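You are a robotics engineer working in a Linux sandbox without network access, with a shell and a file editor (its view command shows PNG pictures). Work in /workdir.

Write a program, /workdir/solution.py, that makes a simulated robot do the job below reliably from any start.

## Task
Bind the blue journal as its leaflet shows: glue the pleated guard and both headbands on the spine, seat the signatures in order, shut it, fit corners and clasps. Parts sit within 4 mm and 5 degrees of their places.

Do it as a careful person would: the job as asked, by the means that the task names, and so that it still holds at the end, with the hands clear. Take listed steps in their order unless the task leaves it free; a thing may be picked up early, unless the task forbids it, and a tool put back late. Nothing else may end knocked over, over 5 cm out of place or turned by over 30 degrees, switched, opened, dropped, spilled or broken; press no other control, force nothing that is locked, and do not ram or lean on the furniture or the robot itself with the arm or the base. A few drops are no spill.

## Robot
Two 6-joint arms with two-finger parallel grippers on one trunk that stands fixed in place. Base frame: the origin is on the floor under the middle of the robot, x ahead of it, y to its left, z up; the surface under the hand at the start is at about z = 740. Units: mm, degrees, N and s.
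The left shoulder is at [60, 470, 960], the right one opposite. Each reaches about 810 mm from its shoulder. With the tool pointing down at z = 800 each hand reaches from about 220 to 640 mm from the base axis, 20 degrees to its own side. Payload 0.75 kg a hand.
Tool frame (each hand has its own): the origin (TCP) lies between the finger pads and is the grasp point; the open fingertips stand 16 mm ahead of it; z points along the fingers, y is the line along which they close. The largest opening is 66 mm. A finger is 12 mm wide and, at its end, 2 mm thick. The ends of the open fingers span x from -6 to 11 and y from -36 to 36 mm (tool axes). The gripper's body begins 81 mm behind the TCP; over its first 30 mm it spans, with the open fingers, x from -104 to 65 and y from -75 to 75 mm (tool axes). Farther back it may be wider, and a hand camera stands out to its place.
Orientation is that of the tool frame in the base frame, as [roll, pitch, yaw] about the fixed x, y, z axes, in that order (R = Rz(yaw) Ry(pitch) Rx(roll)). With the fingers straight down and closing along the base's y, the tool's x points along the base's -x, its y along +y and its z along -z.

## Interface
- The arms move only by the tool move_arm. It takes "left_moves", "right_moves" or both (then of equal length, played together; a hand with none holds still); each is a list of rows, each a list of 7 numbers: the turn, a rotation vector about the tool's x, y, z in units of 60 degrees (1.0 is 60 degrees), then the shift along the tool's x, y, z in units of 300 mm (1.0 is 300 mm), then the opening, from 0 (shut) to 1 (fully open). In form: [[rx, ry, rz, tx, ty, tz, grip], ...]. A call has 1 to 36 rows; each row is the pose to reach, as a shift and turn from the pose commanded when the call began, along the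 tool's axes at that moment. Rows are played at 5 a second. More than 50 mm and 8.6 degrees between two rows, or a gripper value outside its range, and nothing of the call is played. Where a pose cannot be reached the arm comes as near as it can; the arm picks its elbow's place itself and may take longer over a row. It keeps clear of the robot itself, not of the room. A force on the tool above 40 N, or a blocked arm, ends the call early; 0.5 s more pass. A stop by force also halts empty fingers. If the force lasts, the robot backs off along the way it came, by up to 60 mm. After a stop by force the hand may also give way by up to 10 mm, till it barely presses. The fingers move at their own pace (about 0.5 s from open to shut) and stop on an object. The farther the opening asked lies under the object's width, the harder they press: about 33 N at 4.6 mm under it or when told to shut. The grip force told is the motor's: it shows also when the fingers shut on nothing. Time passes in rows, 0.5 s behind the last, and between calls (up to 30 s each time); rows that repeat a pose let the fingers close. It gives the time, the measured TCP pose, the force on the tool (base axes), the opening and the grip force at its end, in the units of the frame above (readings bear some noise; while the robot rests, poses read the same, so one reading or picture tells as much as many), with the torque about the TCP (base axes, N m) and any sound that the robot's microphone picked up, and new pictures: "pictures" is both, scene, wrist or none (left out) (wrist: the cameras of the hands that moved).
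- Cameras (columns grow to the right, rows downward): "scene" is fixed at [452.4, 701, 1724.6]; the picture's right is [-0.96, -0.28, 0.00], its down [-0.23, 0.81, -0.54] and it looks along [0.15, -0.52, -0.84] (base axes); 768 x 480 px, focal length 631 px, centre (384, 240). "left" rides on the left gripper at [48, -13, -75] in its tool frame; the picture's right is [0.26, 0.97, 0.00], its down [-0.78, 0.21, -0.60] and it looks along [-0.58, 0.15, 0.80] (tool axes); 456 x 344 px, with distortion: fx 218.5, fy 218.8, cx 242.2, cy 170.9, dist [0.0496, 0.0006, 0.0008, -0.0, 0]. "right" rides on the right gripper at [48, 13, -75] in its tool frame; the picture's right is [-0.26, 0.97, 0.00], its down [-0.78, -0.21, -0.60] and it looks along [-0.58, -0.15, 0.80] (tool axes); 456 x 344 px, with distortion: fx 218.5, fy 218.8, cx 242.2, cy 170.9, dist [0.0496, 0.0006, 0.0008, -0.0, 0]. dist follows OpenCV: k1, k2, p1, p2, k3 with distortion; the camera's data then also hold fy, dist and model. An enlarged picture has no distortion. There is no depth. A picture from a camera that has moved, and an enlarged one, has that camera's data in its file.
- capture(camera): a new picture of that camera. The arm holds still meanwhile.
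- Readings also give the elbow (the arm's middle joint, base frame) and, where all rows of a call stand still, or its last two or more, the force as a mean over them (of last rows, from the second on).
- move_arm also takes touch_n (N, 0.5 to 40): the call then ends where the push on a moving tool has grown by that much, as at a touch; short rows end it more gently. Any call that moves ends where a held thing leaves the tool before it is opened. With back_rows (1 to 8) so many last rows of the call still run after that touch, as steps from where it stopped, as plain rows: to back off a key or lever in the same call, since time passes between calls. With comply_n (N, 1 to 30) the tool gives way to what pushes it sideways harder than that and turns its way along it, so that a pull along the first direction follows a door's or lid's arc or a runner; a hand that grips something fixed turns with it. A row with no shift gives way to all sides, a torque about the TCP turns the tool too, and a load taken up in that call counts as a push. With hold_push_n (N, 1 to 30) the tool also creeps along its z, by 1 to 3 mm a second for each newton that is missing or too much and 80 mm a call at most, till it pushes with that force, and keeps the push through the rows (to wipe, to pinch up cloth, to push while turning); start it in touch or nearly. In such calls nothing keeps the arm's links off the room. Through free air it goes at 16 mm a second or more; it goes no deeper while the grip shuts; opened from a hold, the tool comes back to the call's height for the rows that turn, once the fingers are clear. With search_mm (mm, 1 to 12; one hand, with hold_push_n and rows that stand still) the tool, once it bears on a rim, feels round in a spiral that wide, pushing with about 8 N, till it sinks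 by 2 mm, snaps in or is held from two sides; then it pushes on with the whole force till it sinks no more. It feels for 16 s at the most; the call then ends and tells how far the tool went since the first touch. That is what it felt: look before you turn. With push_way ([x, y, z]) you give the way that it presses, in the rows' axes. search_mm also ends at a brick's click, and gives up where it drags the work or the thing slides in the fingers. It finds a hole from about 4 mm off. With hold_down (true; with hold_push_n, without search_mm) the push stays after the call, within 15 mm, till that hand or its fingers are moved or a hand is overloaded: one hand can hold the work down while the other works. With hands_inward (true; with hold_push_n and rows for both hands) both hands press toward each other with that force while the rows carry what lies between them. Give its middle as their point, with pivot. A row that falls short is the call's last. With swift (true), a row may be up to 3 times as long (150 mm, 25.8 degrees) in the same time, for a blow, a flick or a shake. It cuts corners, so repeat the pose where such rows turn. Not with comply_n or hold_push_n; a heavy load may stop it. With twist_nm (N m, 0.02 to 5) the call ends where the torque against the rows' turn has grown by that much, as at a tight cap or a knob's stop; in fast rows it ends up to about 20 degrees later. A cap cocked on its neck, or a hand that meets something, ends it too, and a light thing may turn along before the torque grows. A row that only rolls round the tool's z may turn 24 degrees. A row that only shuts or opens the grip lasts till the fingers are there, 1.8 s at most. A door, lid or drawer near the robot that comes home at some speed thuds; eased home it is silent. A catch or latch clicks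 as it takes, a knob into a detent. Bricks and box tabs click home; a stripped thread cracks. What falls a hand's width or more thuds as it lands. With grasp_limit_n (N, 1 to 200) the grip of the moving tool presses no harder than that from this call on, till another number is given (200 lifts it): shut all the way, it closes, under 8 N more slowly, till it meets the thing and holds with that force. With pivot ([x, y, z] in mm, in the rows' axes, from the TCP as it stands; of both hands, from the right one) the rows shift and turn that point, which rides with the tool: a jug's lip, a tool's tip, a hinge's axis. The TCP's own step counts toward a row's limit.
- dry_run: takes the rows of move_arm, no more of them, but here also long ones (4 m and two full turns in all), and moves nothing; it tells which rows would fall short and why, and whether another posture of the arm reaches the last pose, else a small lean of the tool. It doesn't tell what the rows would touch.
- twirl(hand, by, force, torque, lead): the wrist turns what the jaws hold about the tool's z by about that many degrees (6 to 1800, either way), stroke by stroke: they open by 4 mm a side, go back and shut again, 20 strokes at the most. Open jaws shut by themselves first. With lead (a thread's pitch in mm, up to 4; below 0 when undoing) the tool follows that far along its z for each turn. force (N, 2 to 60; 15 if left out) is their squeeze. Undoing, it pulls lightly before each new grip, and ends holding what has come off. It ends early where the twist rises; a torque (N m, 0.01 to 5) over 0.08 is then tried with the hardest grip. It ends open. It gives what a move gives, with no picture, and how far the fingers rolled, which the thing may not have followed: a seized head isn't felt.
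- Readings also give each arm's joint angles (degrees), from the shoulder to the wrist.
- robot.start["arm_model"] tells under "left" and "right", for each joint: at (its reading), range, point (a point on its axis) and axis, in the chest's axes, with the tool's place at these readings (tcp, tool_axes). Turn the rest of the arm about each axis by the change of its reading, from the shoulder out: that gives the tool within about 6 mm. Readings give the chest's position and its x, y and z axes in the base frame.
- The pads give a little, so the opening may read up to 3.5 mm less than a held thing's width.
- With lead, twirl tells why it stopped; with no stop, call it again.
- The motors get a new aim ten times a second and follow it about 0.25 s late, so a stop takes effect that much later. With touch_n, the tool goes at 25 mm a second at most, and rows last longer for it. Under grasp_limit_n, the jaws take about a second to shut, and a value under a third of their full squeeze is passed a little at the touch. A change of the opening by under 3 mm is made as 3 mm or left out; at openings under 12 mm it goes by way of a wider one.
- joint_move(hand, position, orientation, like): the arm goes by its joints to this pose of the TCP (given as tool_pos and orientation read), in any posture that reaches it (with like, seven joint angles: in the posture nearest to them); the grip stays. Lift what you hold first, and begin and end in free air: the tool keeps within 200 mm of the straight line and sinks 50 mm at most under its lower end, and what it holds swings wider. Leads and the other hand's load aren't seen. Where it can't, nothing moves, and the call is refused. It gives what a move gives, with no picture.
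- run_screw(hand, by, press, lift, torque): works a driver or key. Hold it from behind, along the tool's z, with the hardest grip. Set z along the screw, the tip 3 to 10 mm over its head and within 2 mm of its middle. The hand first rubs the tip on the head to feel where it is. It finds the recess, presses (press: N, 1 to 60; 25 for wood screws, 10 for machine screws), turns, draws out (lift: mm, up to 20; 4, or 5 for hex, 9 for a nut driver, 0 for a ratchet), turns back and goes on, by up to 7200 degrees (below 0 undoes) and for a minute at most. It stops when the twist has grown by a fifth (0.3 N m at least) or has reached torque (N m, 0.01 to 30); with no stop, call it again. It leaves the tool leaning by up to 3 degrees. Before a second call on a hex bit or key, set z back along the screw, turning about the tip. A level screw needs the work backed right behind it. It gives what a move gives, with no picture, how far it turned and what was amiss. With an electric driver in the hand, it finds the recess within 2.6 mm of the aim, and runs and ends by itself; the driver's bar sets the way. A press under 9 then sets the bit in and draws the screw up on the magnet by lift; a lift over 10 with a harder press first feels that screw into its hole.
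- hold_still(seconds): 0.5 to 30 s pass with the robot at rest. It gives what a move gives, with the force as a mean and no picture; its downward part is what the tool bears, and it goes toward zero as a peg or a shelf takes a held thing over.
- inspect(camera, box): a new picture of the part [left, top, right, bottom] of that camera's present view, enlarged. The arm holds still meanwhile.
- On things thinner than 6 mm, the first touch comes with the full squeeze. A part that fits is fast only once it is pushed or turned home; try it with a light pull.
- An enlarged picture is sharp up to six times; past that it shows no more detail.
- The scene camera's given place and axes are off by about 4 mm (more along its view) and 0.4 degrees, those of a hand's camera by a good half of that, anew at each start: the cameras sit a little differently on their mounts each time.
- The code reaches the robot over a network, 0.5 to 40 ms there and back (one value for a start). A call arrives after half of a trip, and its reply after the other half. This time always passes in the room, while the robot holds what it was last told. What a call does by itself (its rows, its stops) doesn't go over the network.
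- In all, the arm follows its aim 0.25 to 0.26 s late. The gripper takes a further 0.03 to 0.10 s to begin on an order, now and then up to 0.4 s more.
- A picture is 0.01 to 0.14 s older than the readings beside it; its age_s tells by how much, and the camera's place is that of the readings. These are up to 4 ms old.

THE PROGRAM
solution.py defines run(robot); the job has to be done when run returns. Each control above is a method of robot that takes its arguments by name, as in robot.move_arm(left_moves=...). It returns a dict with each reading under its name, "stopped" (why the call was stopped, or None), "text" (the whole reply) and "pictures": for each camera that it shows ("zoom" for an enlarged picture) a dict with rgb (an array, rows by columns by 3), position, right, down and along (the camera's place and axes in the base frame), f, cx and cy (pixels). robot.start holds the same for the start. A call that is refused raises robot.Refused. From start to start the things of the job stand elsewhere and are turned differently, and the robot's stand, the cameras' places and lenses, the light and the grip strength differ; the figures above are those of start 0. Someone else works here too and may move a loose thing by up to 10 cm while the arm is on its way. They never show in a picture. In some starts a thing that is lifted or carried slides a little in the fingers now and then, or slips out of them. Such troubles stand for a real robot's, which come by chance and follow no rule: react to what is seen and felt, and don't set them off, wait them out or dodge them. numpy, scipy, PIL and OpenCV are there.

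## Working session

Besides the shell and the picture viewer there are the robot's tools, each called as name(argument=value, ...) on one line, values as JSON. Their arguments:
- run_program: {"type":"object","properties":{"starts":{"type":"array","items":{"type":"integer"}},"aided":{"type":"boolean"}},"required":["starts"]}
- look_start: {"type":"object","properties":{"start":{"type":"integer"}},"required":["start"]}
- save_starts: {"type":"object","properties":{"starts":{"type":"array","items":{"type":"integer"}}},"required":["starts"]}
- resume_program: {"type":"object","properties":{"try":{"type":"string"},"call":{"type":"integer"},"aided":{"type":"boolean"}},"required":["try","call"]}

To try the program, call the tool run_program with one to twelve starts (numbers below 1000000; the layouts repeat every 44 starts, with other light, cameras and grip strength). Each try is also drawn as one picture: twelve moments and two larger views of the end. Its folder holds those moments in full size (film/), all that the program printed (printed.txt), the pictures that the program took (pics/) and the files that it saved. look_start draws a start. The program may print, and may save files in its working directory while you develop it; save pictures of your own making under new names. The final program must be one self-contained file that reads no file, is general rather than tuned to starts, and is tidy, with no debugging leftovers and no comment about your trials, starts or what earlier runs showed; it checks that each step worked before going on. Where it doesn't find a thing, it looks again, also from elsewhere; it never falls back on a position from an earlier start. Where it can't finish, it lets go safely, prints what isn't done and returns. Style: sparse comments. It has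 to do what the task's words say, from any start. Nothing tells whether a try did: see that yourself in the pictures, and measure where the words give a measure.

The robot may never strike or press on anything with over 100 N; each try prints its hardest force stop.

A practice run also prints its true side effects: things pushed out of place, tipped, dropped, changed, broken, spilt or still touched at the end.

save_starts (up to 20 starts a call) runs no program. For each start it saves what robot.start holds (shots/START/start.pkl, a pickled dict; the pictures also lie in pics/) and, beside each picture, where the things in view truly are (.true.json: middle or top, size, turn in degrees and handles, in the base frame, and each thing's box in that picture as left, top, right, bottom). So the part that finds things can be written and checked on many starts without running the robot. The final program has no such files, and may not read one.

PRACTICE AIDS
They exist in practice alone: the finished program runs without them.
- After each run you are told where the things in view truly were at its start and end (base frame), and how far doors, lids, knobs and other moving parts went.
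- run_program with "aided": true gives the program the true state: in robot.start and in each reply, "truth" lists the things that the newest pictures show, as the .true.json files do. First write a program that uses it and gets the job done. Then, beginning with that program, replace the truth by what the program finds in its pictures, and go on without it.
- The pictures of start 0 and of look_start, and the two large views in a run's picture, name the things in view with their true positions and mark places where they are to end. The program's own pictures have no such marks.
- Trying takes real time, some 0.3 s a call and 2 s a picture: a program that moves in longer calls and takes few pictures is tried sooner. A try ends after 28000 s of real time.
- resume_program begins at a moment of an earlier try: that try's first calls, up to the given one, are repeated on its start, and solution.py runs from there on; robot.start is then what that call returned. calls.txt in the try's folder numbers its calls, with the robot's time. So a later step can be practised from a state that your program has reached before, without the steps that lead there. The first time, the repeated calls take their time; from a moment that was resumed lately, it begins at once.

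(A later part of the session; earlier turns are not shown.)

View /workdir/runs/039_start28/film.png

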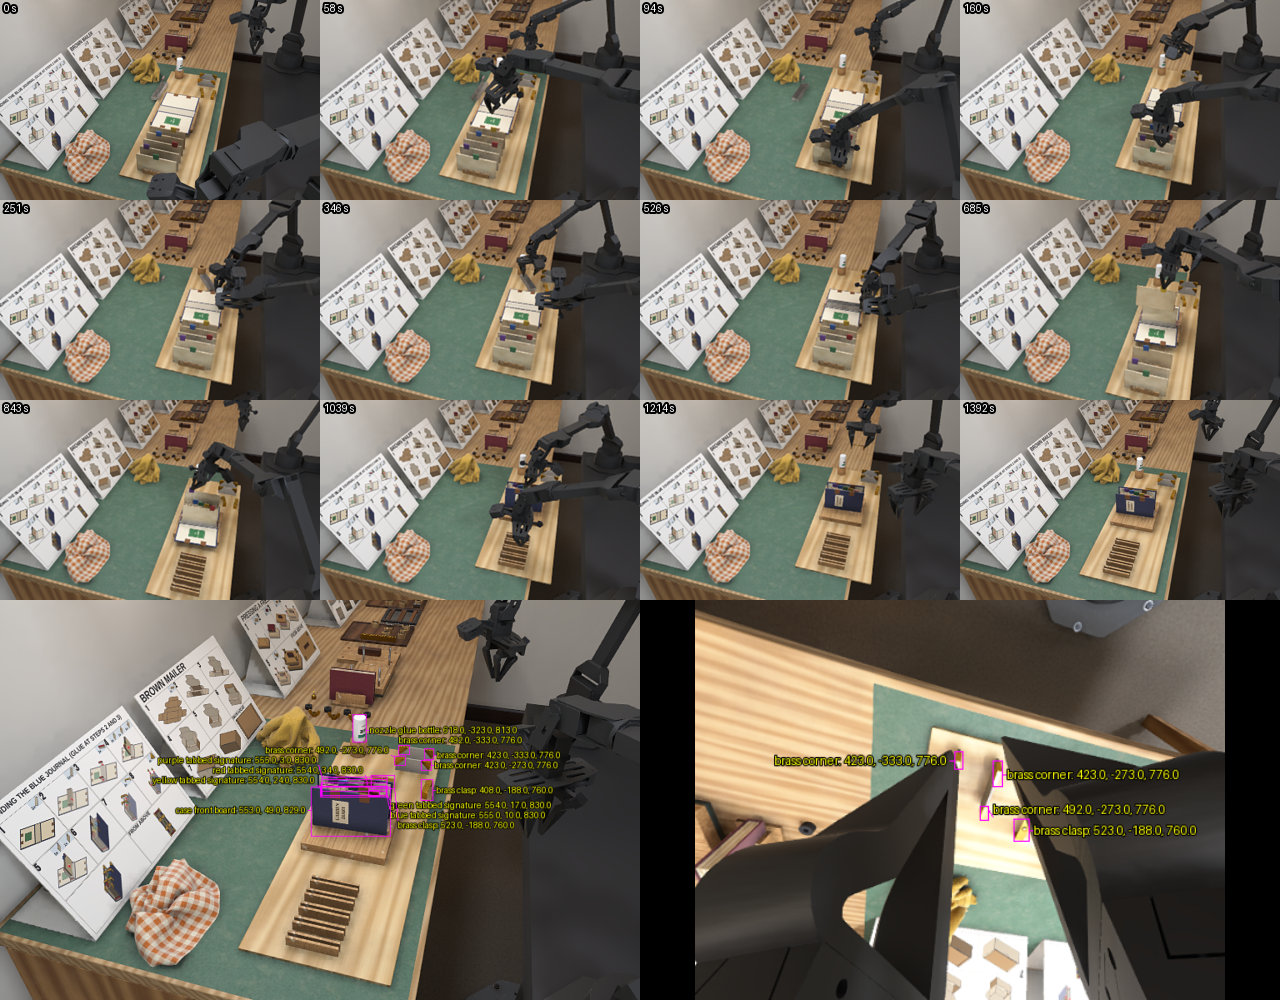

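```bash
cd /workdir && wc -l src/*.py && cat src/i_job.py
```

```text
    86 src/a_geom.py
   400 src/b_fit.py
    83 src/c_models.py
    45 src/d_kin.py
   279 src/e_hand.py
   252 src/f_bench.py
   278 src/g_find.py
   297 src/h_grasp.py
   446 src/i_job.py
  2166 total


# ---------------------------------------------------------------- the job

BEADS = [((-65, 8), (65, 8)), ((-65, -8), (65, -8)), ((80.5, -12), (80.5, 12)), ((-80.5, -12), (-80.5, 12))]
HALF_TURN = pose(R=rot(180 * Z))
WORKING_REACH = 560
SHUT = 90.3


def amiss(part, goals):
    """How far a part is from the nearest of its goals, in mm and degrees."""
    return min(((np.linalg.norm(part.middle - apply(T, part.shape.middle)), np.linalg.norm(gap_between(part.T, T)[3:]))
                for T in goals), key=sum)


class Job(Handler):
    def __init__(self, robot):
        super().__init__(robot)
        small = spread((0.7, 0.7, 0.3), 0.7)
        for y, (x, yaw) in product(STANDS, ((-140, 180), (-50, 0))):
            self.add('corner', CORNER, pose([x, y, 14], rot(yaw * Z)), small, spread(0.15, 0.3))
        self.bottle = self.add('glue bottle', BOTTLE, pose([*HOLDER, DECK + 12.3]), spread((0.7, 0.7, 0.3), (1, 1, 0.01)))
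        self.signatures = [self.add(f'{colour} signature', SIGNATURES[colour], pose([-10, y, DECK]),
                                    spread((2, 0.6, 0.05), (3, 0.05, 0.4)), spread((0.4, 0.1, 0.02), (0.4, 0.01, 0.1)))
                           for colour, y in zip(ORDER, RACK)]
        self.home, self.upset, self.glued = None, False, set()
        self.fitted, self.flaws = {}, []

    def steps(self):
        steps = [('finding the binding board', self.begin), ('tidying the parts', partial(self.attempt, self.tidy, 3)),
                 ('laying out guard and headbands', self.lay_out), ('gluing', self.glue), ('the pleated guard', self.fit_guard)]
        steps += [('a headband', partial(self.fit_band, way)) for way in (1, -1)]
        steps += [(f'the {colour} signature', partial(self.seat, k)) for k, colour in enumerate(ORDER)]
        steps += [(f'shutting the {cover.name}', partial(self.shut, hand, cover)) for hand, cover in zip(self.hands, self.covers)]
        steps += [('squaring the boards', partial(self.square, 0.9))]
        steps += [('a clasp', partial(self.fit_clasp, x)) for x in (32, -32)]
        steps += [('a corner', partial(self.fit_corner, cover, way)) for cover in self.covers for way in (1, -1)]
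        return steps + [('the last check of the boards', partial(self.square, 1.2))]

    # -- getting ready

    def begin(self):
        for hand in self.hands:
            hand.find_mount()
        self.find(self.board, self.marks(), 240, (-8, -4, 0, 4, 8))
        self.park()
        self.find_board(8, (0,))
        self.table.T = self.board.T
        self.read_rack(self.signatures)

    def tidy(self):
        """Parts that would be pushed aside or be hard to get at once the binding board is moved go to free places on it.

        Those behind it can wait."""
        self.put_away()
        self.survey()
        for part in self.things():
            if part in self.parts and part.shape in LOOSE and part.parent is self.board:
                x = apply(part.local, part.shape.middle)[0]
                if not self.settled(part) or (x < -100 and self.cramped(part)):
                    self.rearrange(part, 12 if x > 100 else np.inf)

    def cramped(self, part):
        now, self.board.T = self.board.T, self.berth(self.right)
        plan = self.plan(self.right, part, [part.T])
        self.board.T = now
        return plan.awkwardness > 5

    def berth(self, hand):
        """A place for the binding board where the hand reaches the spine well."""
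        if np.linalg.norm((self.board.p - shoulder(hand.side))[:2]) < WORKING_REACH + 22:
            return self.board.T
        x = max(self.table.p[0] - 115, 365)
        y = shoulder(1)[1] - np.sqrt(WORKING_REACH ** 2 - min(x - shoulder(1)[0], 480) ** 2)
        return pose([x, hand.side * y * (y > 20), LEVEL])

    def station(self, hand):
        if not np.allclose(self.berth(hand), self.board.T):
            self.put_away()
            self.home = self.board.T if self.home is None else self.home
            self.drag(self.berth(hand))

    def spare(self, shape):
        """The parts of that kind that are not fitted yet; one that sits badly comes before the others."""
        parts = [part for part in self.of(shape) if part not in self.fitted.values()]
        return [part for part in parts if part.parent is self.spine] or parts

    def ready(self, shape, goals, count=1):
        """Plans, best first, to bring that many spare parts to one of the goals; awkward parts are laid down afresh."""
        for limit in (6, 9, np.inf, np.inf):
            self.need({shape} & set(LOOSE))
            plans = sorted(((self.plan(self.right, part, goals, yielding=self.covers * (shape is CLASP)), part) for part in self.spare(shape)),
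                           key=lambda option: option[0].cost)[:count]
            awkward = [part for plan, part in plans if plan.awkwardness >= limit or (shape in LOOSE and part.R[2, 2] < 0.999)]
            if plans and not awkward:
                return plans
            if shape in LOOSE and not any(self.rearrange(part) for part in awkward) and limit > 6:
                self.doubt(awkward[0])
        if shape in LOOSE:
            self.slide_back()
            self.tidy()
        raise Trouble('there is no way to take the part')

    def band_goals(self, way, out=0):
        x = way * (81.5 + out) + 0.7 * sum(guard.local[0, 3] for guard in self.of(GUARD) if guard.parent is self.spine)
        return [self.spine.T @ pose(x * X) @ turn for turn in (np.eye(4), HALF_TURN)]

    def guard_goals(self):
        return [self.spine.T, self.spine.T @ HALF_TURN]

    def lay_out(self):
        """Makes sure that guard and headbands can go straight on once the glue is laid."""
        self.station(self.right)
        self.put_away()
        self.need(LOOSE)
        self.ready(GUARD, self.guard_goals())
        dummy = Body('guard', GUARD, parent=self.spine)
        self.obstacles.append(dummy)
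        try:
            self.ready(BAND, self.band_goals(1, 0.5))
            self.ready(BAND, self.band_goals(-1, 0.5), 2)
        finally:
            self.obstacles.remove(dummy)

    # -- the steps

    def put_away(self, but=None):
        """Puts back what the hands hold, unless it is of that kind."""
        for hand in self.hands:
            part = hand.held
            if part and part.shape is not but:
                self.set_down(hand, self.place_for(hand) if part.shape in LOOSE else part.origin, 40 if part is self.bottle else 24)

    def fetch(self, shape, goals):
        """Gets a part of that kind into the right hand; gives the index of the goal that suits the grip."""
        hand = self.right
        self.station(hand)
        self.put_away(but=shape)
        if hand.held:
            k = int(np.argmax([hand.ease(goal @ inv(hand.held.local)) for goal in goals()]))
            T = goals()[k] @ inv(hand.held.local)
            if hand.ease(T) > 2 and self.room(hand, T, but=[hand.held] + self.covers, most=1) > -1:
                return k
            self.put_away()
        plan, part = self.ready(shape, goals())[0]
        self.take(hand, part, plan.grip, *((15, 50) if shape is BOTTLE else ()))
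        return plan.goal

    def glue(self):
        hand = self.right
        turns = [rot(yaw * Z) for yaw in range(0, 360, 15)]
        if len(self.glued) < len(BEADS):
            R = turns[self.fetch(BOTTLE, lambda: [self.spine.T @ pose([80, 0, 2], R) for R in turns])]
            eyes = self.bring(hand, lambda: self.spine.T @ pose([-60, 8, 0], R), 8)
            for height in (1.6, 0.7):
                for bead in BEADS:
                    if bead not in self.glued:
                        self.lay_bead(hand, R, *(np.r_[end, height] for end in bead))
                self.travel(hand, self.hover(hand, self.spine.T @ pose([0, -70, 0], R) @ inv(self.bottle.local), 45))
                view = self.see(eyes[::-1], self.bottle, [self.spine], [self.spine.corners, self.bottle.corners]).views[1]
                self.glued.update(bead for bead in BEADS if self.shows_glue(view, bead))
                if len(self.glued) == len(BEADS):
                    break
            else:
                self.flaws.append('the glue does not show everywhere')
            self.glued.update(BEADS)
        self.put_away()

    def lay_bead(self, hand, R, A, B):
        at = lambda p: self.spine.T @ pose(p, R) @ inv(self.bottle.local)
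        self.travel(hand, at(A + 20 * Z))
        hand.settle(at(A + 6 * Z), 5 * unit(B - A) - 5 * Z, 0.8, 2)
        hand.step(at(A))
        for p in np.linspace(A, B, int(np.linalg.norm(B - A) / 20) + 2)[1:]:
            hand.line(at(p), 3)
            hand.adapt(0.4)
        hand.shift(15 * Z)

    def shows_glue(self, view, bead):
        """Whether the picture ripples all along the bead, as it doesn't on bare paper."""
        def ripple(ends):
            A, B = (np.r_[end, 1] for end in ends)
            lines = np.linspace(A, B, int(2 * np.linalg.norm(B - A))) + np.outer([-1.5, 0, 1.5], np.cross(Z, unit(B - A)))[:, None]
            light = np.log(view.sample(view.project(apply(self.spine.T, lines))[0]).sum(-1) + 14)
            return np.abs(light - cv2.blur(light, (15, 1))).mean(0)

        along, bare = ripple(bead), np.median(ripple(((-65, -45), (65, -45))))
        pieces = [piece.mean() for piece in np.array_split(along, max(len(along) // 48, 1))]
        self.note('glue', None, pieces=1000 * np.array(pieces), bare=1000 * bare)
        return np.median(pieces) > 2.5 * bare + 0.001

    def fit(self, place, shape, goals, up, also=(), glued=False):
        """Fits a part of that kind at one of the goals, which are one and the same place turned about."""
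        hand = self.right
        if place not in self.fitted:
            k = self.fetch(shape, goals)
            part = hand.held
            self.bring(hand, lambda: goals()[k], up, also)
            T = goals()[k] @ inv(part.local)
            hand.step(above(T, max(up - 9, 0) if up > 22 else 2))
            if self.lower(hand, T, 3 if glued else 1) > 4 and not glued:
                hand.line(above(T, up), 6)
                raise Trouble(f'the {part.name} did not go on')
            self.fitted[place] = part
            self.release(hand, self.spine)
            part.cov, part.play = spread((1, 1, 0.5), (0.3, 0.3, 1)), spread((0.2, 0.2, 0.05), (0.03, 0.03, 0.2))
            part.stray = spread(4, 10)
        part = self.fitted[place]
        eyes = self.watch(hand, apply(goals()[0], shape.middle), hand.meant)
        fit = self.look(eyes, [part, self.spine, *also], [part.corners])
        mm, degrees = amiss(part, goals())
        self.note('fitted', None, part=part, share=fit.share(part), mm=mm, degrees=degrees)
        if mm > 3.5 or degrees > 4.5 or fit.share(part) < 0.3:
            if glued and mm < 6 and degrees < 30 and fit.share(part) >= 0.3:
                self.flaws.append(f'the {part.name} is not quite in its place')
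            else:
                del self.fitted[place]
                if fit.share(part) < 0.3:
                    part.attach(self.board)
                    self.doubt(part)
                raise Trouble(f'the {part.name} does not sit right')

    def fit_guard(self):
        self.fit('guard', GUARD, self.guard_goals, 6, glued=True)
        guard = self.fitted['guard']
        if abs(heading(guard.local)) > 90:
            guard.local = guard.local @ HALF_TURN
        guard.play, guard.stray = spread(0.03, 0.03), spread(1, 1)

    def fit_band(self, way):
        hand = self.right

        def goals():
            """As far in as the fingers clear the guard."""
            for out in (0, 0.5, 1, 1.5, 2) if hand.held else ():
                T = max((T @ inv(hand.held.local) for T in self.band_goals(way, out)), key=hand.ease)
                if out == 2 or self.room(hand, T, but=[hand.held], most=1) > 0.3:
                    return self.band_goals(way, out)
            return self.band_goals(way, 0.5)

        self.fit(('band', way), BAND, goals, 21, self.of(GUARD), glued=True)

    def fit_clasp(self, x):
        def goals():
            middle = np.mean([apply(cover.T, [0, 112.3, -2]) for cover in self.covers], 0)
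            return [pose(middle, self.spine.R) @ pose(x * X) @ turn for turn in (np.eye(4), HALF_TURN)]

        self.fit(('clasp', x), CLASP, goals, 24, self.covers)

    def fit_corner(self, cover, way):
        turn = rot(-90 * X) @ rot(90 * (1 - way) * Z)
        self.fit((cover, way), CORNER, lambda: [cover.T @ pose([85 * way, 112, -2], turn)], 28, self.covers)

    def seat(self, k):
        """One end goes into the pleat first and slides up to the guard's end wall; then the other end fits, too."""
        hand, signature, guard = self.left, self.signatures[k], self.fitted['guard']
        way = 1 if self.spine.local[0, 3] < 0 else -1
        slot = lambda x, z, tilt: guard.T @ pose([way * (73 + x), PITCH * (2 - k), z], rot(way * tilt * Y)) @ pose(-way * 73 * X)
        self.station(hand)
        if signature not in self.fitted:
            if hand.held is not signature:
                plan = self.plan(hand, signature, [slot(0, 6, 2)], lift=45)
                if plan.grip is None:
                    raise Trouble(f'there is no way to take the {signature.name}')
                self.take(hand, signature, plan.grip)
            for last in (False, False, True):
                self.bring(hand, lambda: slot(-3.5, 9.5, 3.5), 14, [guard] * (k == 0), np.array([0, 5.0, -6]))
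                for waypoint in ((-3.5, 9.5, 3.5), (1, 9.5, 3.5), (1, 8, 0), (0.5, 5, 0)):
                    hand.step(slot(*waypoint) @ inv(signature.local))
                    blocked = hand.tool.p[2] - hand.meant[2, 3] > 4
                    if blocked:
                        break
                self.note('seat', None, part=signature, miss=gap_between(signature.T, slot(0, 4.3, 0)))
                if not blocked:
                    break
                hand.shift(25 * Z, 6)
                if last:
                    raise Trouble(f'the {signature.name} does not go in')
            self.fitted[signature] = signature
            self.release(hand, guard)
            signature.cov = spread(1, (3, 1, 1))
        eyes = self.watch(hand, signature.middle, hand.meant)
        fit = self.look(eyes, [signature, self.spine], [signature.corners])
        signature.cov = spread(1.2, (2, 0.5, 0.5))
        mm, degrees = amiss(signature, [slot(0, 4.3, 0)])
        self.note('seated', None, part=signature, share=fit.share(signature), mm=mm, degrees=degrees, d=gap_between(signature.T, slot(0, 4.3, 0)))
        if mm > 4 or degrees > 5 or fit.share(signature) < 0.3:
            del self.fitted[signature]
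            raise Trouble(f'the {signature.name} does not sit right')

    def hinge(self, cover):
        return pose(R=rot(180 * self.covers.index(cover) * Z)) @ pose(23 * Y)

    def angle(self, cover):
        return rotvec((inv(self.hinge(cover)) @ cover.local)[:3, :3])[0]

    def shut(self, hand, cover):
        """The lower finger of the open hand goes under the board's edge as a ramp and lifts it round."""
        def at(angle, manner, back=0, under=0):
            x, yaw, slope, roll = manner
            R = rot(yaw * hand.side * Z) @ rot(slope * X) @ np.c_[-X, -Z, -Y] @ rot(roll * Z)
            tip = np.array([PINCH[0], -33 * np.sign(R[2, 1]), 16])
            p = rot(angle * X) @ [x * hand.side, 112 if angle < slope else 94, -4] + 18 * R[:, 2] * (angle < slope)
            return self.spine.T @ self.hinge(cover) @ pose(p - R @ tip - back * R[:, 2] - under * Z, R)

        def cost(manner):
            ease = min(hand.ease(at(angle, manner)) for angle in (0, 30, 60, 90))
            room = min(self.room(hand, at(first, manner, back, 3), 66) for back in (0, 15, 30))
            return 80 / max(ease, 0.01) + 3 / max(room, 0.01) + abs(manner[0]) / 30 + manner[1] / 20

        self.station(hand)
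        first = min(max(self.angle(cover), 0), 80)
        manner = min(product((0, -20, -50, 20), (0, 15), (35, 40, 45), (0, 180)), key=cost)
        self.note('shut', None, manner=manner, cost=cost(manner))
        if self.apart(hand, at(90, manner)) < APART:
            self.travel(hand.mate, self.parking(hand.mate, [0]))
        hand.jaws(66)
        self.travel(hand, above(at(first, manner, 35, 3), 30))
        if self.measure_angle(hand, cover) < first - 5 or first + 5 < self.angle(cover) < 80:
            raise Trouble(f'the {cover.name} has swung')
        hand.settle(at(first, manner, 30, 3), tries=2)
        hand.line(at(first, manner, 0, 3), 5)
        out = self.spine.R[:, 1] * hand.side
        for angles in np.array_split(np.linspace(first, 90, int((90 - first) / 2.5) + 2), 3):
            hand.follow([hand.joints_for(at(angle, manner)) for angle in angles])
        hand.step(at(SHUT + 0.3, manner))
        hand.shift(25 * out, 4)
        hand.shift(30 * Z)
        cover.local = self.hinge(cover) @ pose(R=rot(89 * X))
        cover.cov = 4 * cover.play
        if self.measure_angle(hand, cover) < 86:
            raise Trouble(f'the {cover.name} is not upright')

    def square(self, tolerance):
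        """Looks at the journal from its end; a board that leans is set upright between the fingers."""
        hand = self.right
        self.station(hand)
        for last in (False, False, True):
            T = self.viewpoint(hand, apply(self.spine.T, [-85, 0, 50]), 190, 45, 0)
            if T is None:
                raise Trouble('the end of the journal cannot be seen')
            self.travel(hand, T)
            for body in [self.spine] + self.covers:
                body.cov = body.cov + 3 * body.play
            self.look([hand], [self.spine] + self.covers, [apply(self.spine.T, box((-85, -60), 35, (-6, 116)))])
            self.note('square', None, angles=[self.angle(cover) for cover in self.covers])
            leaning = [cover for cover in self.covers if abs(self.angle(cover) - SHUT) > tolerance]
            if not leaning or last:
                break
            for cover in leaning:
                self.set_upright(hand, cover)
        if min(map(self.angle, self.covers)) < 88:
            raise Trouble('the boards do not stay upright')

    def set_upright(self, hand, cover):
        upright = self.hinge(cover) @ pose(R=rot(SHUT * X))
        plan = self.plan(hand, cover, [self.spine.T @ upright], [Hold((x, 108, -2), Z, 4, abs(x) / 20) for x in (0, 8, -8)])
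        if plan.grip is None:
            raise Trouble(f'there is no way to take the {cover.name}')
        hand.jaws(plan.grip.opening)
        self.travel(hand, self.hover(hand, cover.T @ plan.grip.pose, 35))
        self.look([hand], [cover])
        T = self.spine.T @ upright @ plan.grip.pose
        hand.settle(above(between(T, cover.T @ plan.grip.pose, 0.5), 12), tries=2)
        hand.step(between(T, cover.T @ plan.grip.pose, 0.5))
        hand.step(T)
        hand.jaws(4.5)
        hand.jaws(12)
        hand.shift(30 * Z, 8)
        cover.local = upright

    def measure_angle(self, hand, cover):
        fit = self.look([hand], [cover, self.spine], [cover.corners])
        options = [(fit.share(cover), cover.local)]
        for angle in range(0, 96, 4) if fit.share(cover) < 0.45 else ():
            cover.local = self.hinge(cover) @ pose(R=rot(angle * X))
            prior = cover.T, 9 * turned(cover.play, self.spine.R)
            options.append((refine(fit.views, [cover], self.everything(), {cover: prior}).share() - 0.1, cover.local))
        cover.local = max(options, key=lambda option: option[0])[1]
        self.note('cover', None, share=fit.share(cover), angle=self.angle(cover))
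        return self.angle(cover)

    # -- when things go wrong, and at the end

    def withdraw(self, hand):
        """Up and away from the bench, wherever things may now be."""
        if hand.dropped:
            part, hand.held = hand.held, None
            part.attach(self.board)
            part.local, part.cov, part.play = part.origin, spread(2, 3), spread(0.3, 0.4)
            self.doubt(part)
        if not hand.held and hand.grip == 0:
            hand.relax()
            hand.jaws(hand.gap + 7)
        hand.step(hand.tool.T)
        if self.bottom(hand, hand.tool.T) < self.top() + 20:
            hand.line(self.hover(hand, hand.meant, 45), 8)
            hand.line(self.raised(hand, hand.meant, self.top() + 25), 18)

    def recover(self):
        for hand in self.hands:
            self.withdraw(hand)
        self.park()
        before, lay, case = self.board.T, self.spine.local, [b for b in self.things() if b.rides(self.spine)]
        self.find_board(130, range(-21, 22, 3), case)
        if np.abs(gap_between(self.board.T, before)).max() > 5:
            self.unsettle()
        self.find(self.spine, case, 110, range(-30, 31, 5))
        if np.abs(gap_between(self.spine.local, lay)).max() < 3:
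            self.spine.local = lay
        self.spine.cov = self.spine.cov + self.spine.play
        self.upset = False

    def attempt(self, step, tries=5):
        for _ in range(tries):
            try:
                if self.upset:
                    self.recover()
                step()
                return True
            except (Trouble, self.robot.Refused, np.linalg.LinAlgError) as trouble:
                print(f'Trouble: {trouble}')
                self.upset = True
        return False

    def slide_back(self):
        self.put_away()
        if self.home is not None and np.abs(gap_between(self.home, self.board.T)).max() > 15:
            self.drag(self.home)

    def work(self):
        steps, undone = self.steps(), []
        for k, (_, step) in enumerate(steps):
            if not self.attempt(step):
                undone = [name for name, _ in steps[k:]]
                break
        if not self.attempt(self.slide_back, 3):
            undone.append('putting things back')
        self.attempt(self.park, 2)
        undone += self.flaws
        print('Not done: ' + '; '.join(undone) if undone else 'The journal is bound.')


def run(robot):
    Job(robot).work()
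```

```bash
cd /workdir && cat src/h_grasp.py
```

```text
# ---------------------------------------------------------------- taking and setting down

Hold = namedtuple('Hold', 'point axis width cost')
Grip = namedtuple('Grip', 'pose width opening approach twist', defaults=(None, 0))
Plan = namedtuple('Plan', 'cost grip goal awkwardness')
HOLDS = {
    GUARD: [Hold((x, 0, 9), Y, 37.4, abs(x) / 15) for x in (0, -20, 20, -40, 40)],
    BAND: [Hold((x, 0, z), Y, 36, abs(x) / 2 + (z - 10) / 3) for x in (0, -2, 2, -4, 4) for z in (10, 13, 15)],
    CLASP: [Hold((0, 0, -6), Y, 57.8, 0)],
    CORNER: [Hold((-8, 0, -5), Y, 7.2, 0)],
    BOTTLE: [Hold((0, 0, 70), rot(a * Z) @ Y, 34, 0) for a in range(0, 180, 15)],
    **{SIGNATURES[colour]: [Hold((tab + x, 0, 100), Y, 4.8, abs(x) / 4) for x in (0, -3, 3)] for colour, tab in TAB.items()}}
# For moving a part out of an awkward place.
SPARE_HOLDS = {
    GUARD: HOLDS[GUARD] + [Hold((x, 0, 13), Y, 37.4, 1 + abs(x) / 15) for x in (0, -30, 30, -55, 55)],
    BAND: [Hold((x, 0, z), Y, 36, abs(x) / 4) for x, z in ((0, 10), (0, 13), (-4.5, 10), (4.5, 10))]
    + [Hold((0, y, 11), X, 8, abs(y) / 8) for y in (0, -9, 9)] + [Hold((x, 0, 8), Z, 16, 1) for x in (-4.5, 4.5)],
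    CLASP: HOLDS[CLASP] + [Hold((0, y, -1), X, 15.8, 1 + abs(y) / 15) for y in (0, -15, 15)]}
STANCES = [UPRIGHT, ON_SIDE, ON_SIDE.T]


def pinching(point, R):
    return pose(np.asarray(point, float) - R @ PINCH, R)


def slant(T):
    return np.degrees(np.arccos(np.clip(-T[2, 2], -1, 1)))


class Handler(Finder):
    def plan(self, hand, part, goals, holds=None, lift=25, yielding=(), twist=0):
        """The best Plan to take the part and bring it to one of the goals (given by its index); its cost is inf if there is none.

        With a twist, the fingers come turned by that much; they swing the part round as they shut, or hold it askew."""
        options = []
        for hold in holds or HOLDS[part.shape]:
            start = nudge(part.T @ pose(hold.point), np.r_[0, 0, 0, twist * Z]) @ inv(pose(hold.point))
            across = unit(np.cross(hold.axis, Z if abs(hold.axis[2]) < 0.5 else X))
            for z in (rot(turn * hold.axis) @ across for turn in range(0, 360, 5)):
                for y in (hold.axis, -hold.axis) if start[2, :3] @ z < -0.45 else ():
                    G = pinching(hold.point, np.c_[np.cross(y, z), y, z])
                    first = min(hand.ease(over(start @ G, up)) for up in (0, lift))
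                    for k, goal in enumerate(goals) if first > 2 else ():
                        ease = min(first, *(hand.ease(above(goal @ G, up)) for up in (0, lift))) if slant(goal @ G) < 63 else 0
                        if ease > 2:
                            pick = (slant(start @ G) / 25) ** 2
                            cost = pick + (slant(goal @ G) / 25) ** 2 + 80 / ease + hold.cost
                            options.append((cost, pick + 80 / first, start @ G, G, hold.width, k))
        best = Plan(np.inf, None, None, np.inf)
        for cost, pick, T, G, width, k in sorted(options, key=lambda option: option[0])[:700]:
            if cost < best.cost:
                cost += self.squeeze(hand, goals[k] @ G, (width - 1, width + 4), [part, *yielding], 0, 2 * (best.cost - cost)) / 2
            for spare in (10, 6, 4, 2.5) if cost < best.cost else ():
                opening, tight = min(width + 2 * spare + abs(twist) / 2, 66), 2 / spare - 0.2
                tight += self.squeeze(hand, T, [opening], [], 0.7, best.cost - cost - tight)
                if cost + tight < best.cost:
                    best = Plan(cost + tight, Grip(G, width, opening, inv(part.T) @ T, abs(twist)), k, pick + tight)
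        self.note('plan', None, what=part.name, n=len(options), **(dict(twist=twist) if twist else {}), **(dict(cost=best.cost, awk=best.awkwardness, slants=[slant(T @ best.grip.pose) for T in (part.T, goals[best.goal])], at=apply(best.grip.pose, PINCH), open=best.grip.opening) if best.grip else {}))
        return best

    def squeeze(self, hand, T, gaps, but, least, most):
        """The cost of how tight it is for the gripper at T and over it; inf under the least room or over the most cost."""
        cost = 0
        for up, gap in product((0, 10, 25, 50), gaps):
            room = self.room(hand, over(T, up), gap, but, 4) if cost < most else 0
            if room <= least:
                return np.inf
            cost = max(cost, 3 / room - 0.75)
        return cost

    def entry(self, hand, T, gap):
        """How far over T the gripper is free to move about."""
        return next((up for up in range(4, 120, 2) if all(
            self.room(hand, pose(d) @ over(T, up), gap, most=2) > 1.5 for d in 3 * np.array([X, -X, Y, -Y]))), 120)

    def hover(self, hand, T, height):
        return next((over(T, up) for up in range(int(height), 0, -5) if hand.ease(over(T, up)) > 3), T)

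    def see(self, hands, part, also=(), spots=None):
        """Looks, and makes sure that the part is there."""
        fit = self.look(hands, [part, *also], spots)
        if fit.share(part) < 0.3 and fit.length(part)[1] > 60:
            raise Trouble(f'the {part.name} is not where it was')
        return fit

    def check_on(self, hand, part):
        try:
            self.see([hand], part)
        except Trouble:
            self.doubt(part)
            raise

    def take(self, hand, part, grip, force=200, lift=35):
        try:
            self.reach_for(hand, part, grip)
            hand.jaws(0, grasp_limit_n=force)
            self.note('take', None, hand, part=part, end=gap_between(part.T @ grip.approach, hand.tool.T), gap=hand.gap)
            skews = np.radians(np.linspace(0, grip.twist))
            misses = np.abs((grip.width + 11 * np.sin(skews)) / np.cos(skews) - 0.8 - hand.gap)
            if misses.min() > 2.2:
                raise Trouble(f'the fingers missed the {part.name}')
        except Trouble:
            self.doubt(part)
            raise
        self.clasped(hand, part, grip._replace(pose=between(grip.pose, grip.approach, misses.argmin() / len(misses))))
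        hand.line(self.hover(hand, hand.meant, lift), 7)

    def reach_for(self, hand, part, grip):
        at = lambda up: over(part.T @ grip.approach, up)
        hand.jaws(grip.opening)
        up = max(self.entry(hand, at(0), grip.opening), 8)
        self.travel(hand, self.hover(hand, at(0), up + 40))
        self.see([hand], part)
        self.travel(hand, self.hover(hand, at(0), up + 12))
        run = (at(0) - at(12))[:3, 3]
        hand.settle(at(up), run, tries=1)
        self.see([hand], part)
        if hand.ease(at(0)) < 0 or self.room(hand, at(0), most=1) < -0.7:
            raise Trouble(f'the {part.name} has to be taken in another way')
        hand.settle(at(up), run, 0.9)
        hand.step(at(0))

    def clasped(self, hand, part, grip):
        """The shut fingers have centred the part and squared it to their faces."""
        part.origin = part.local if part.parent is self.board else part.origin
        sway = np.sqrt(turned(part.cov, hand.tool.R.T @ part.parent.R)[4, 4]) + part.shape.radius / 200
        part.attach(hand.tool)
        hand.held, hand.held_gap = part, hand.gap
        off = gap_between(part.local @ grip.approach @ pose(PINCH), pose(PINCH)) * [1, 0, 1, 0, 1, 0]
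        part.local = nudge(pose(PINCH), off) @ inv(grip.pose @ pose(PINCH))
        reach, skew = carry(part.local[:3, 3] - PINCH), np.r_[0, 0, 0, hand.tool.R[2] * grip.twist / 5]
        part.cov = reach @ (spread((0.8, 0.25, 0.8), (0.3, sway, 0.4)) + np.outer(skew, skew)) @ reach.T
        part.play = reach @ spread((0.3, 0.05, 0.3), (0.05, part.shape.radius / 300, 0.05)) @ reach.T
        part.stray = reach @ spread((4, 0.5, 4), (0.5, 8, 0.5)) @ reach.T

    def watch(self, hand, target, T):
        """Sets the other hand where it sees the target while this one works at T; gives the hands that see it."""
        helper = hand.mate
        busy = [solid for up in (0, 60) for solid in hand.solids(above(T, up), 66)]
        view = self.viewpoint(helper, target, 230, 25, -70 * helper.side, busy)
        if view is None:
            return [hand]
        elsewhere = (np.abs(gap_between(view, helper.meant)) > [30, 30, 30, 7, 7, 7]).any()
        if elsewhere or clearance(helper.solids(helper.meant, 66), busy, APART) < APART:
            if helper.gap < 60:
                helper.jaws(66)
            self.travel(helper, view)
        return [hand, helper]

    def bring(self, hand, goal, up, also=(), run=-12 * Z):
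        """Brings what the hand holds to that height over its goal, a function that gives the pose it is to have."""
        part = hand.held
        target = lambda: goal() @ inv(part.local)
        spots = lambda: [np.vstack([part.corners, apply(goal(), part.shape.corners)])]
        eyes = self.watch(hand, apply(above(goal(), up), part.shape.middle), target())
        self.travel(hand, self.hover(hand, pose(-2 * run * [1, 1, 0]) @ target(), up + 30))
        self.see(eyes, part, [self.spine, *also], spots())
        self.travel(hand, pose(-run) @ above(target(), up))
        hand.settle(above(target(), up), run, tries=1)
        self.see(eyes, part, [self.spine, *also], spots())
        miss = hand.settle(above(target(), up), run)
        self.note('bring', None, hand, part=part, miss=miss)
        return eyes

    def lower(self, hand, T, beyond=3):
        """Goes down to T till what the hand holds touches; gives how far above T that was."""
        for _ in range(2):
            hand.line(above(T, -beyond), 3, touch_n=4)
            if hand.tool.p[2] - T[2, 3] < 2:
                break
        self.note('lower', None, hand, part=hand.held, miss=gap_between(hand.tool.T, T))
        return hand.tool.p[2] - T[2, 3]

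    def release(self, hand, parent, up=40):
        part, hand.held = hand.held, None
        part.attach(parent)
        part.cov, part.play, part.stray = spread(1, 1), spread(0.2, 0.3), None
        gaps = [hand.held_gap + more for more in (13, 9, 7)]
        hand.jaws(next((gap for gap in gaps if self.room(hand, hand.tool.T, gap, [part], 1) > 0.5), gaps[-1]))
        hand.line(self.hover(hand, hand.meant, up), 8)

    def set_down(self, hand, local, up=10):
        """Puts what the hand holds at that pose on the binding board."""
        part = hand.held
        target = lambda: self.board.T @ local @ inv(part.local)
        self.travel(hand, self.hover(hand, target(), up + 25))
        known = len(self.parts)
        self.see([hand], part)
        if len(self.parts) < known:
            raise Trouble('something has been moved')
        hand.settle(above(target(), up), tolerance=0.9)
        hand.line(above(target(), 4), 6)
        if self.lower(hand, target()) > 5:
            hand.line(above(target(), up), 6)
            self.unsettle(True)
            raise Trouble(f'the {part.name} cannot be set down there')
        self.release(hand, self.board, up + 35)
        if part.shape in LOOSE:
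            local = self.resting(part.shape, apply(local, part.shape.middle), rot(-tipping(local)) @ local[:3, :3])
        part.local, part.cov, part.play = local, 3 * FLAT, 0.1 * FLAT
        self.check_on(hand, part)

    def free_places(self, hand, part, face):
        """For each turn of the part, the roomiest place on the binding board that is in good reach.

        A headband is stood up on the open back board, where the hand has room to lean; it is laid there with its roll in reach."""
        cover = self.covers[1]
        inward = (shoulder(hand.side) - apply(cover.T, 82 * Y)) * [1, 1, 0]
        high = part.shape is BAND and face is not UPRIGHT and cover.R[2, 2] > 0.99 and np.linalg.norm(inward) < 530
        spots = np.array(list(product(range(-100, 101, 10), range(-370, -139, 10), [DECK])))
        if high:
            spots = apply(self.spine.local @ cover.local, [(x, 82, 0) for x in (0, 25, -25, 50, -50)])
        others = apply(inv(self.board.T), np.vstack([apply(b.T, b.shape.probes) for b in self.things([part, self.table])]))
        tree = cKDTree(others[others[:, 2] > spots[0, 2] + 2, :2])
        far = np.linalg.norm((apply(self.board.T, spots) - shoulder(hand.side))[:, :2], axis=1)
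        for R in (rot(yaw * Z) @ face for yaw in range(0, 360, 30)):
            foot = spots[:, None] + (part.shape.probes[::len(part.shape.probes) // 40] - part.shape.middle) @ R.T
            room = np.minimum(tree.query(foot[..., :2])[0].min(1), 70) * on_deck(foot, 6).all(1)
            best = np.argmax(room - np.maximum(far - 500, 0) / 4 - 1000 * (room < 10))
            if room[best] >= 10 and not (high and R[:, 2] @ unit(inward) < -0.2):
                yield self.resting(part.shape, spots[best], R)

    def place_for(self, hand):
        """A free place for the loose part in the hand."""
        def cost(place):
            T = self.board.T @ place @ inv(part.local)
            ease = min(hand.ease(above(T, up)) for up in (0, 25))
            tight = self.squeeze(hand, T, [hand.gap + 5], [part], 0, 10)
            return (slant(T) / 25) ** 2 + 80 / max(ease, 0.01) + min(tight, 99) + 4 * (place[2, 2] < 0.5)

        part = hand.held
        self.survey()
        return min([place for face in STANCES for place in self.free_places(hand, part, face)] or [part.origin], key=cost)

    def rearrange(self, part, limit=np.inf):
        """Moves a loose part to a free place on the binding board, upright if it can; False if it can't be taken.

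        One that lay on its side is let go leaning a little, and rocks onto its foot."""
        faces = [rot(-10 * part.R[2, 0] * Y)] + STANCES[1:] if abs(part.R[2, 2]) < 0.5 else [UPRIGHT]
        hands = sorted(self.hands, key=lambda hand: abs(part.p[1] - shoulder(hand.side)[1]) - 150 * (hand is self.right))
        for twist, hand, face in product((0, 28, -28) if limit == np.inf else [0], hands, faces):
            places = list(self.free_places(hand, part, face))
            holds = [hold for hold in SPARE_HOLDS[part.shape] if not twist or hold.width < part.shape.radius]
            plan = self.plan(hand, part, [self.board.T @ place for place in places], holds, twist=twist)
            if plan.cost < limit:
                self.take(hand, part, plan.grip)
                self.set_down(hand, self.place_for(hand) if twist else places[plan.goal])
                return True
        return False

    def drag(self, goal):
        """Slides the binding board to that pose, one hand on a corner stand and one on the rack."""
        grips = {self.right: Grip(pinching((-95, STANDS[1], 5), lean(0)), 4, 20),
                 self.left: Grip(pinching((-42, RACK[-1], -8), rot(-2 * X) @ lean(0)), 18, 24)}
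        for hand, grip in grips.items():
            hand.jaws(grip.opening)
            self.travel(hand, above(self.board.T @ grip.pose, 100))
            self.look([hand])
            T = self.board.T @ grip.pose
            hand.settle(above(T, 90), tolerance=1.5, tries=2)
            hand.line(above(T, 22), 10)
            self.look([hand], spots=[T[:3, 3] + box(25, 25, 25)])
            hand.settle(above(T, 12), -8 * Z, 1.0, 3)
            hand.step(T)
            hand.jaws(0, grasp_limit_n=200)
            if abs(hand.gap - grip.width) > 2.5:
                raise Trouble('there is no hold on the binding board')
        self.unsettle()
        marks = apply(inv(self.board.T), [hand.tool.p for hand in grips])
        for _ in range(3):
            now, meant = self.board.T, [hand.meant for hand in grips]
            far = np.linalg.norm(apply(goal, marks) - apply(now, marks), axis=1).max()
            if far < 2.5:
                break
            steps = [between(now, goal, t) @ inv(now) for t in np.linspace(0, 1, int(far / 6) + 2)[1:]]
            try:
                play({hand: hand.orders([hand.joints_for(D @ T) for D in steps]) for hand, T in zip(grips, meant)})
            finally:
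                ends = np.array([hand.tool.p for hand in grips])
                a, b = np.diff(ends, axis=0)[0], np.diff(marks, axis=0)[0]
                R = rot(np.degrees(np.arctan2(a[1], a[0]) - np.arctan2(b[1], b[0])) * Z)
                self.board.T = pose([*(ends.mean(0) - R @ marks.mean(0))[:2], LEVEL], R)
        self.note('drag', None, miss=gap_between(self.board.T, goal), p=self.board.p)
        for hand in grips:
            hand.relax()
        for hand, grip in grips.items():
            hand.jaws(grip.opening)
            hand.shift(100 * Z, 10)
        self.doubt_hands()

    def unsettle(self, all_of_them=False):
        """Loose parts that don't lie wholly on the binding board will have to be found anew."""
        for part in self.things():
            if part.shape in LOOSE and part.parent is self.board and (all_of_them or not self.settled(part)):
                self.doubt(part)
```

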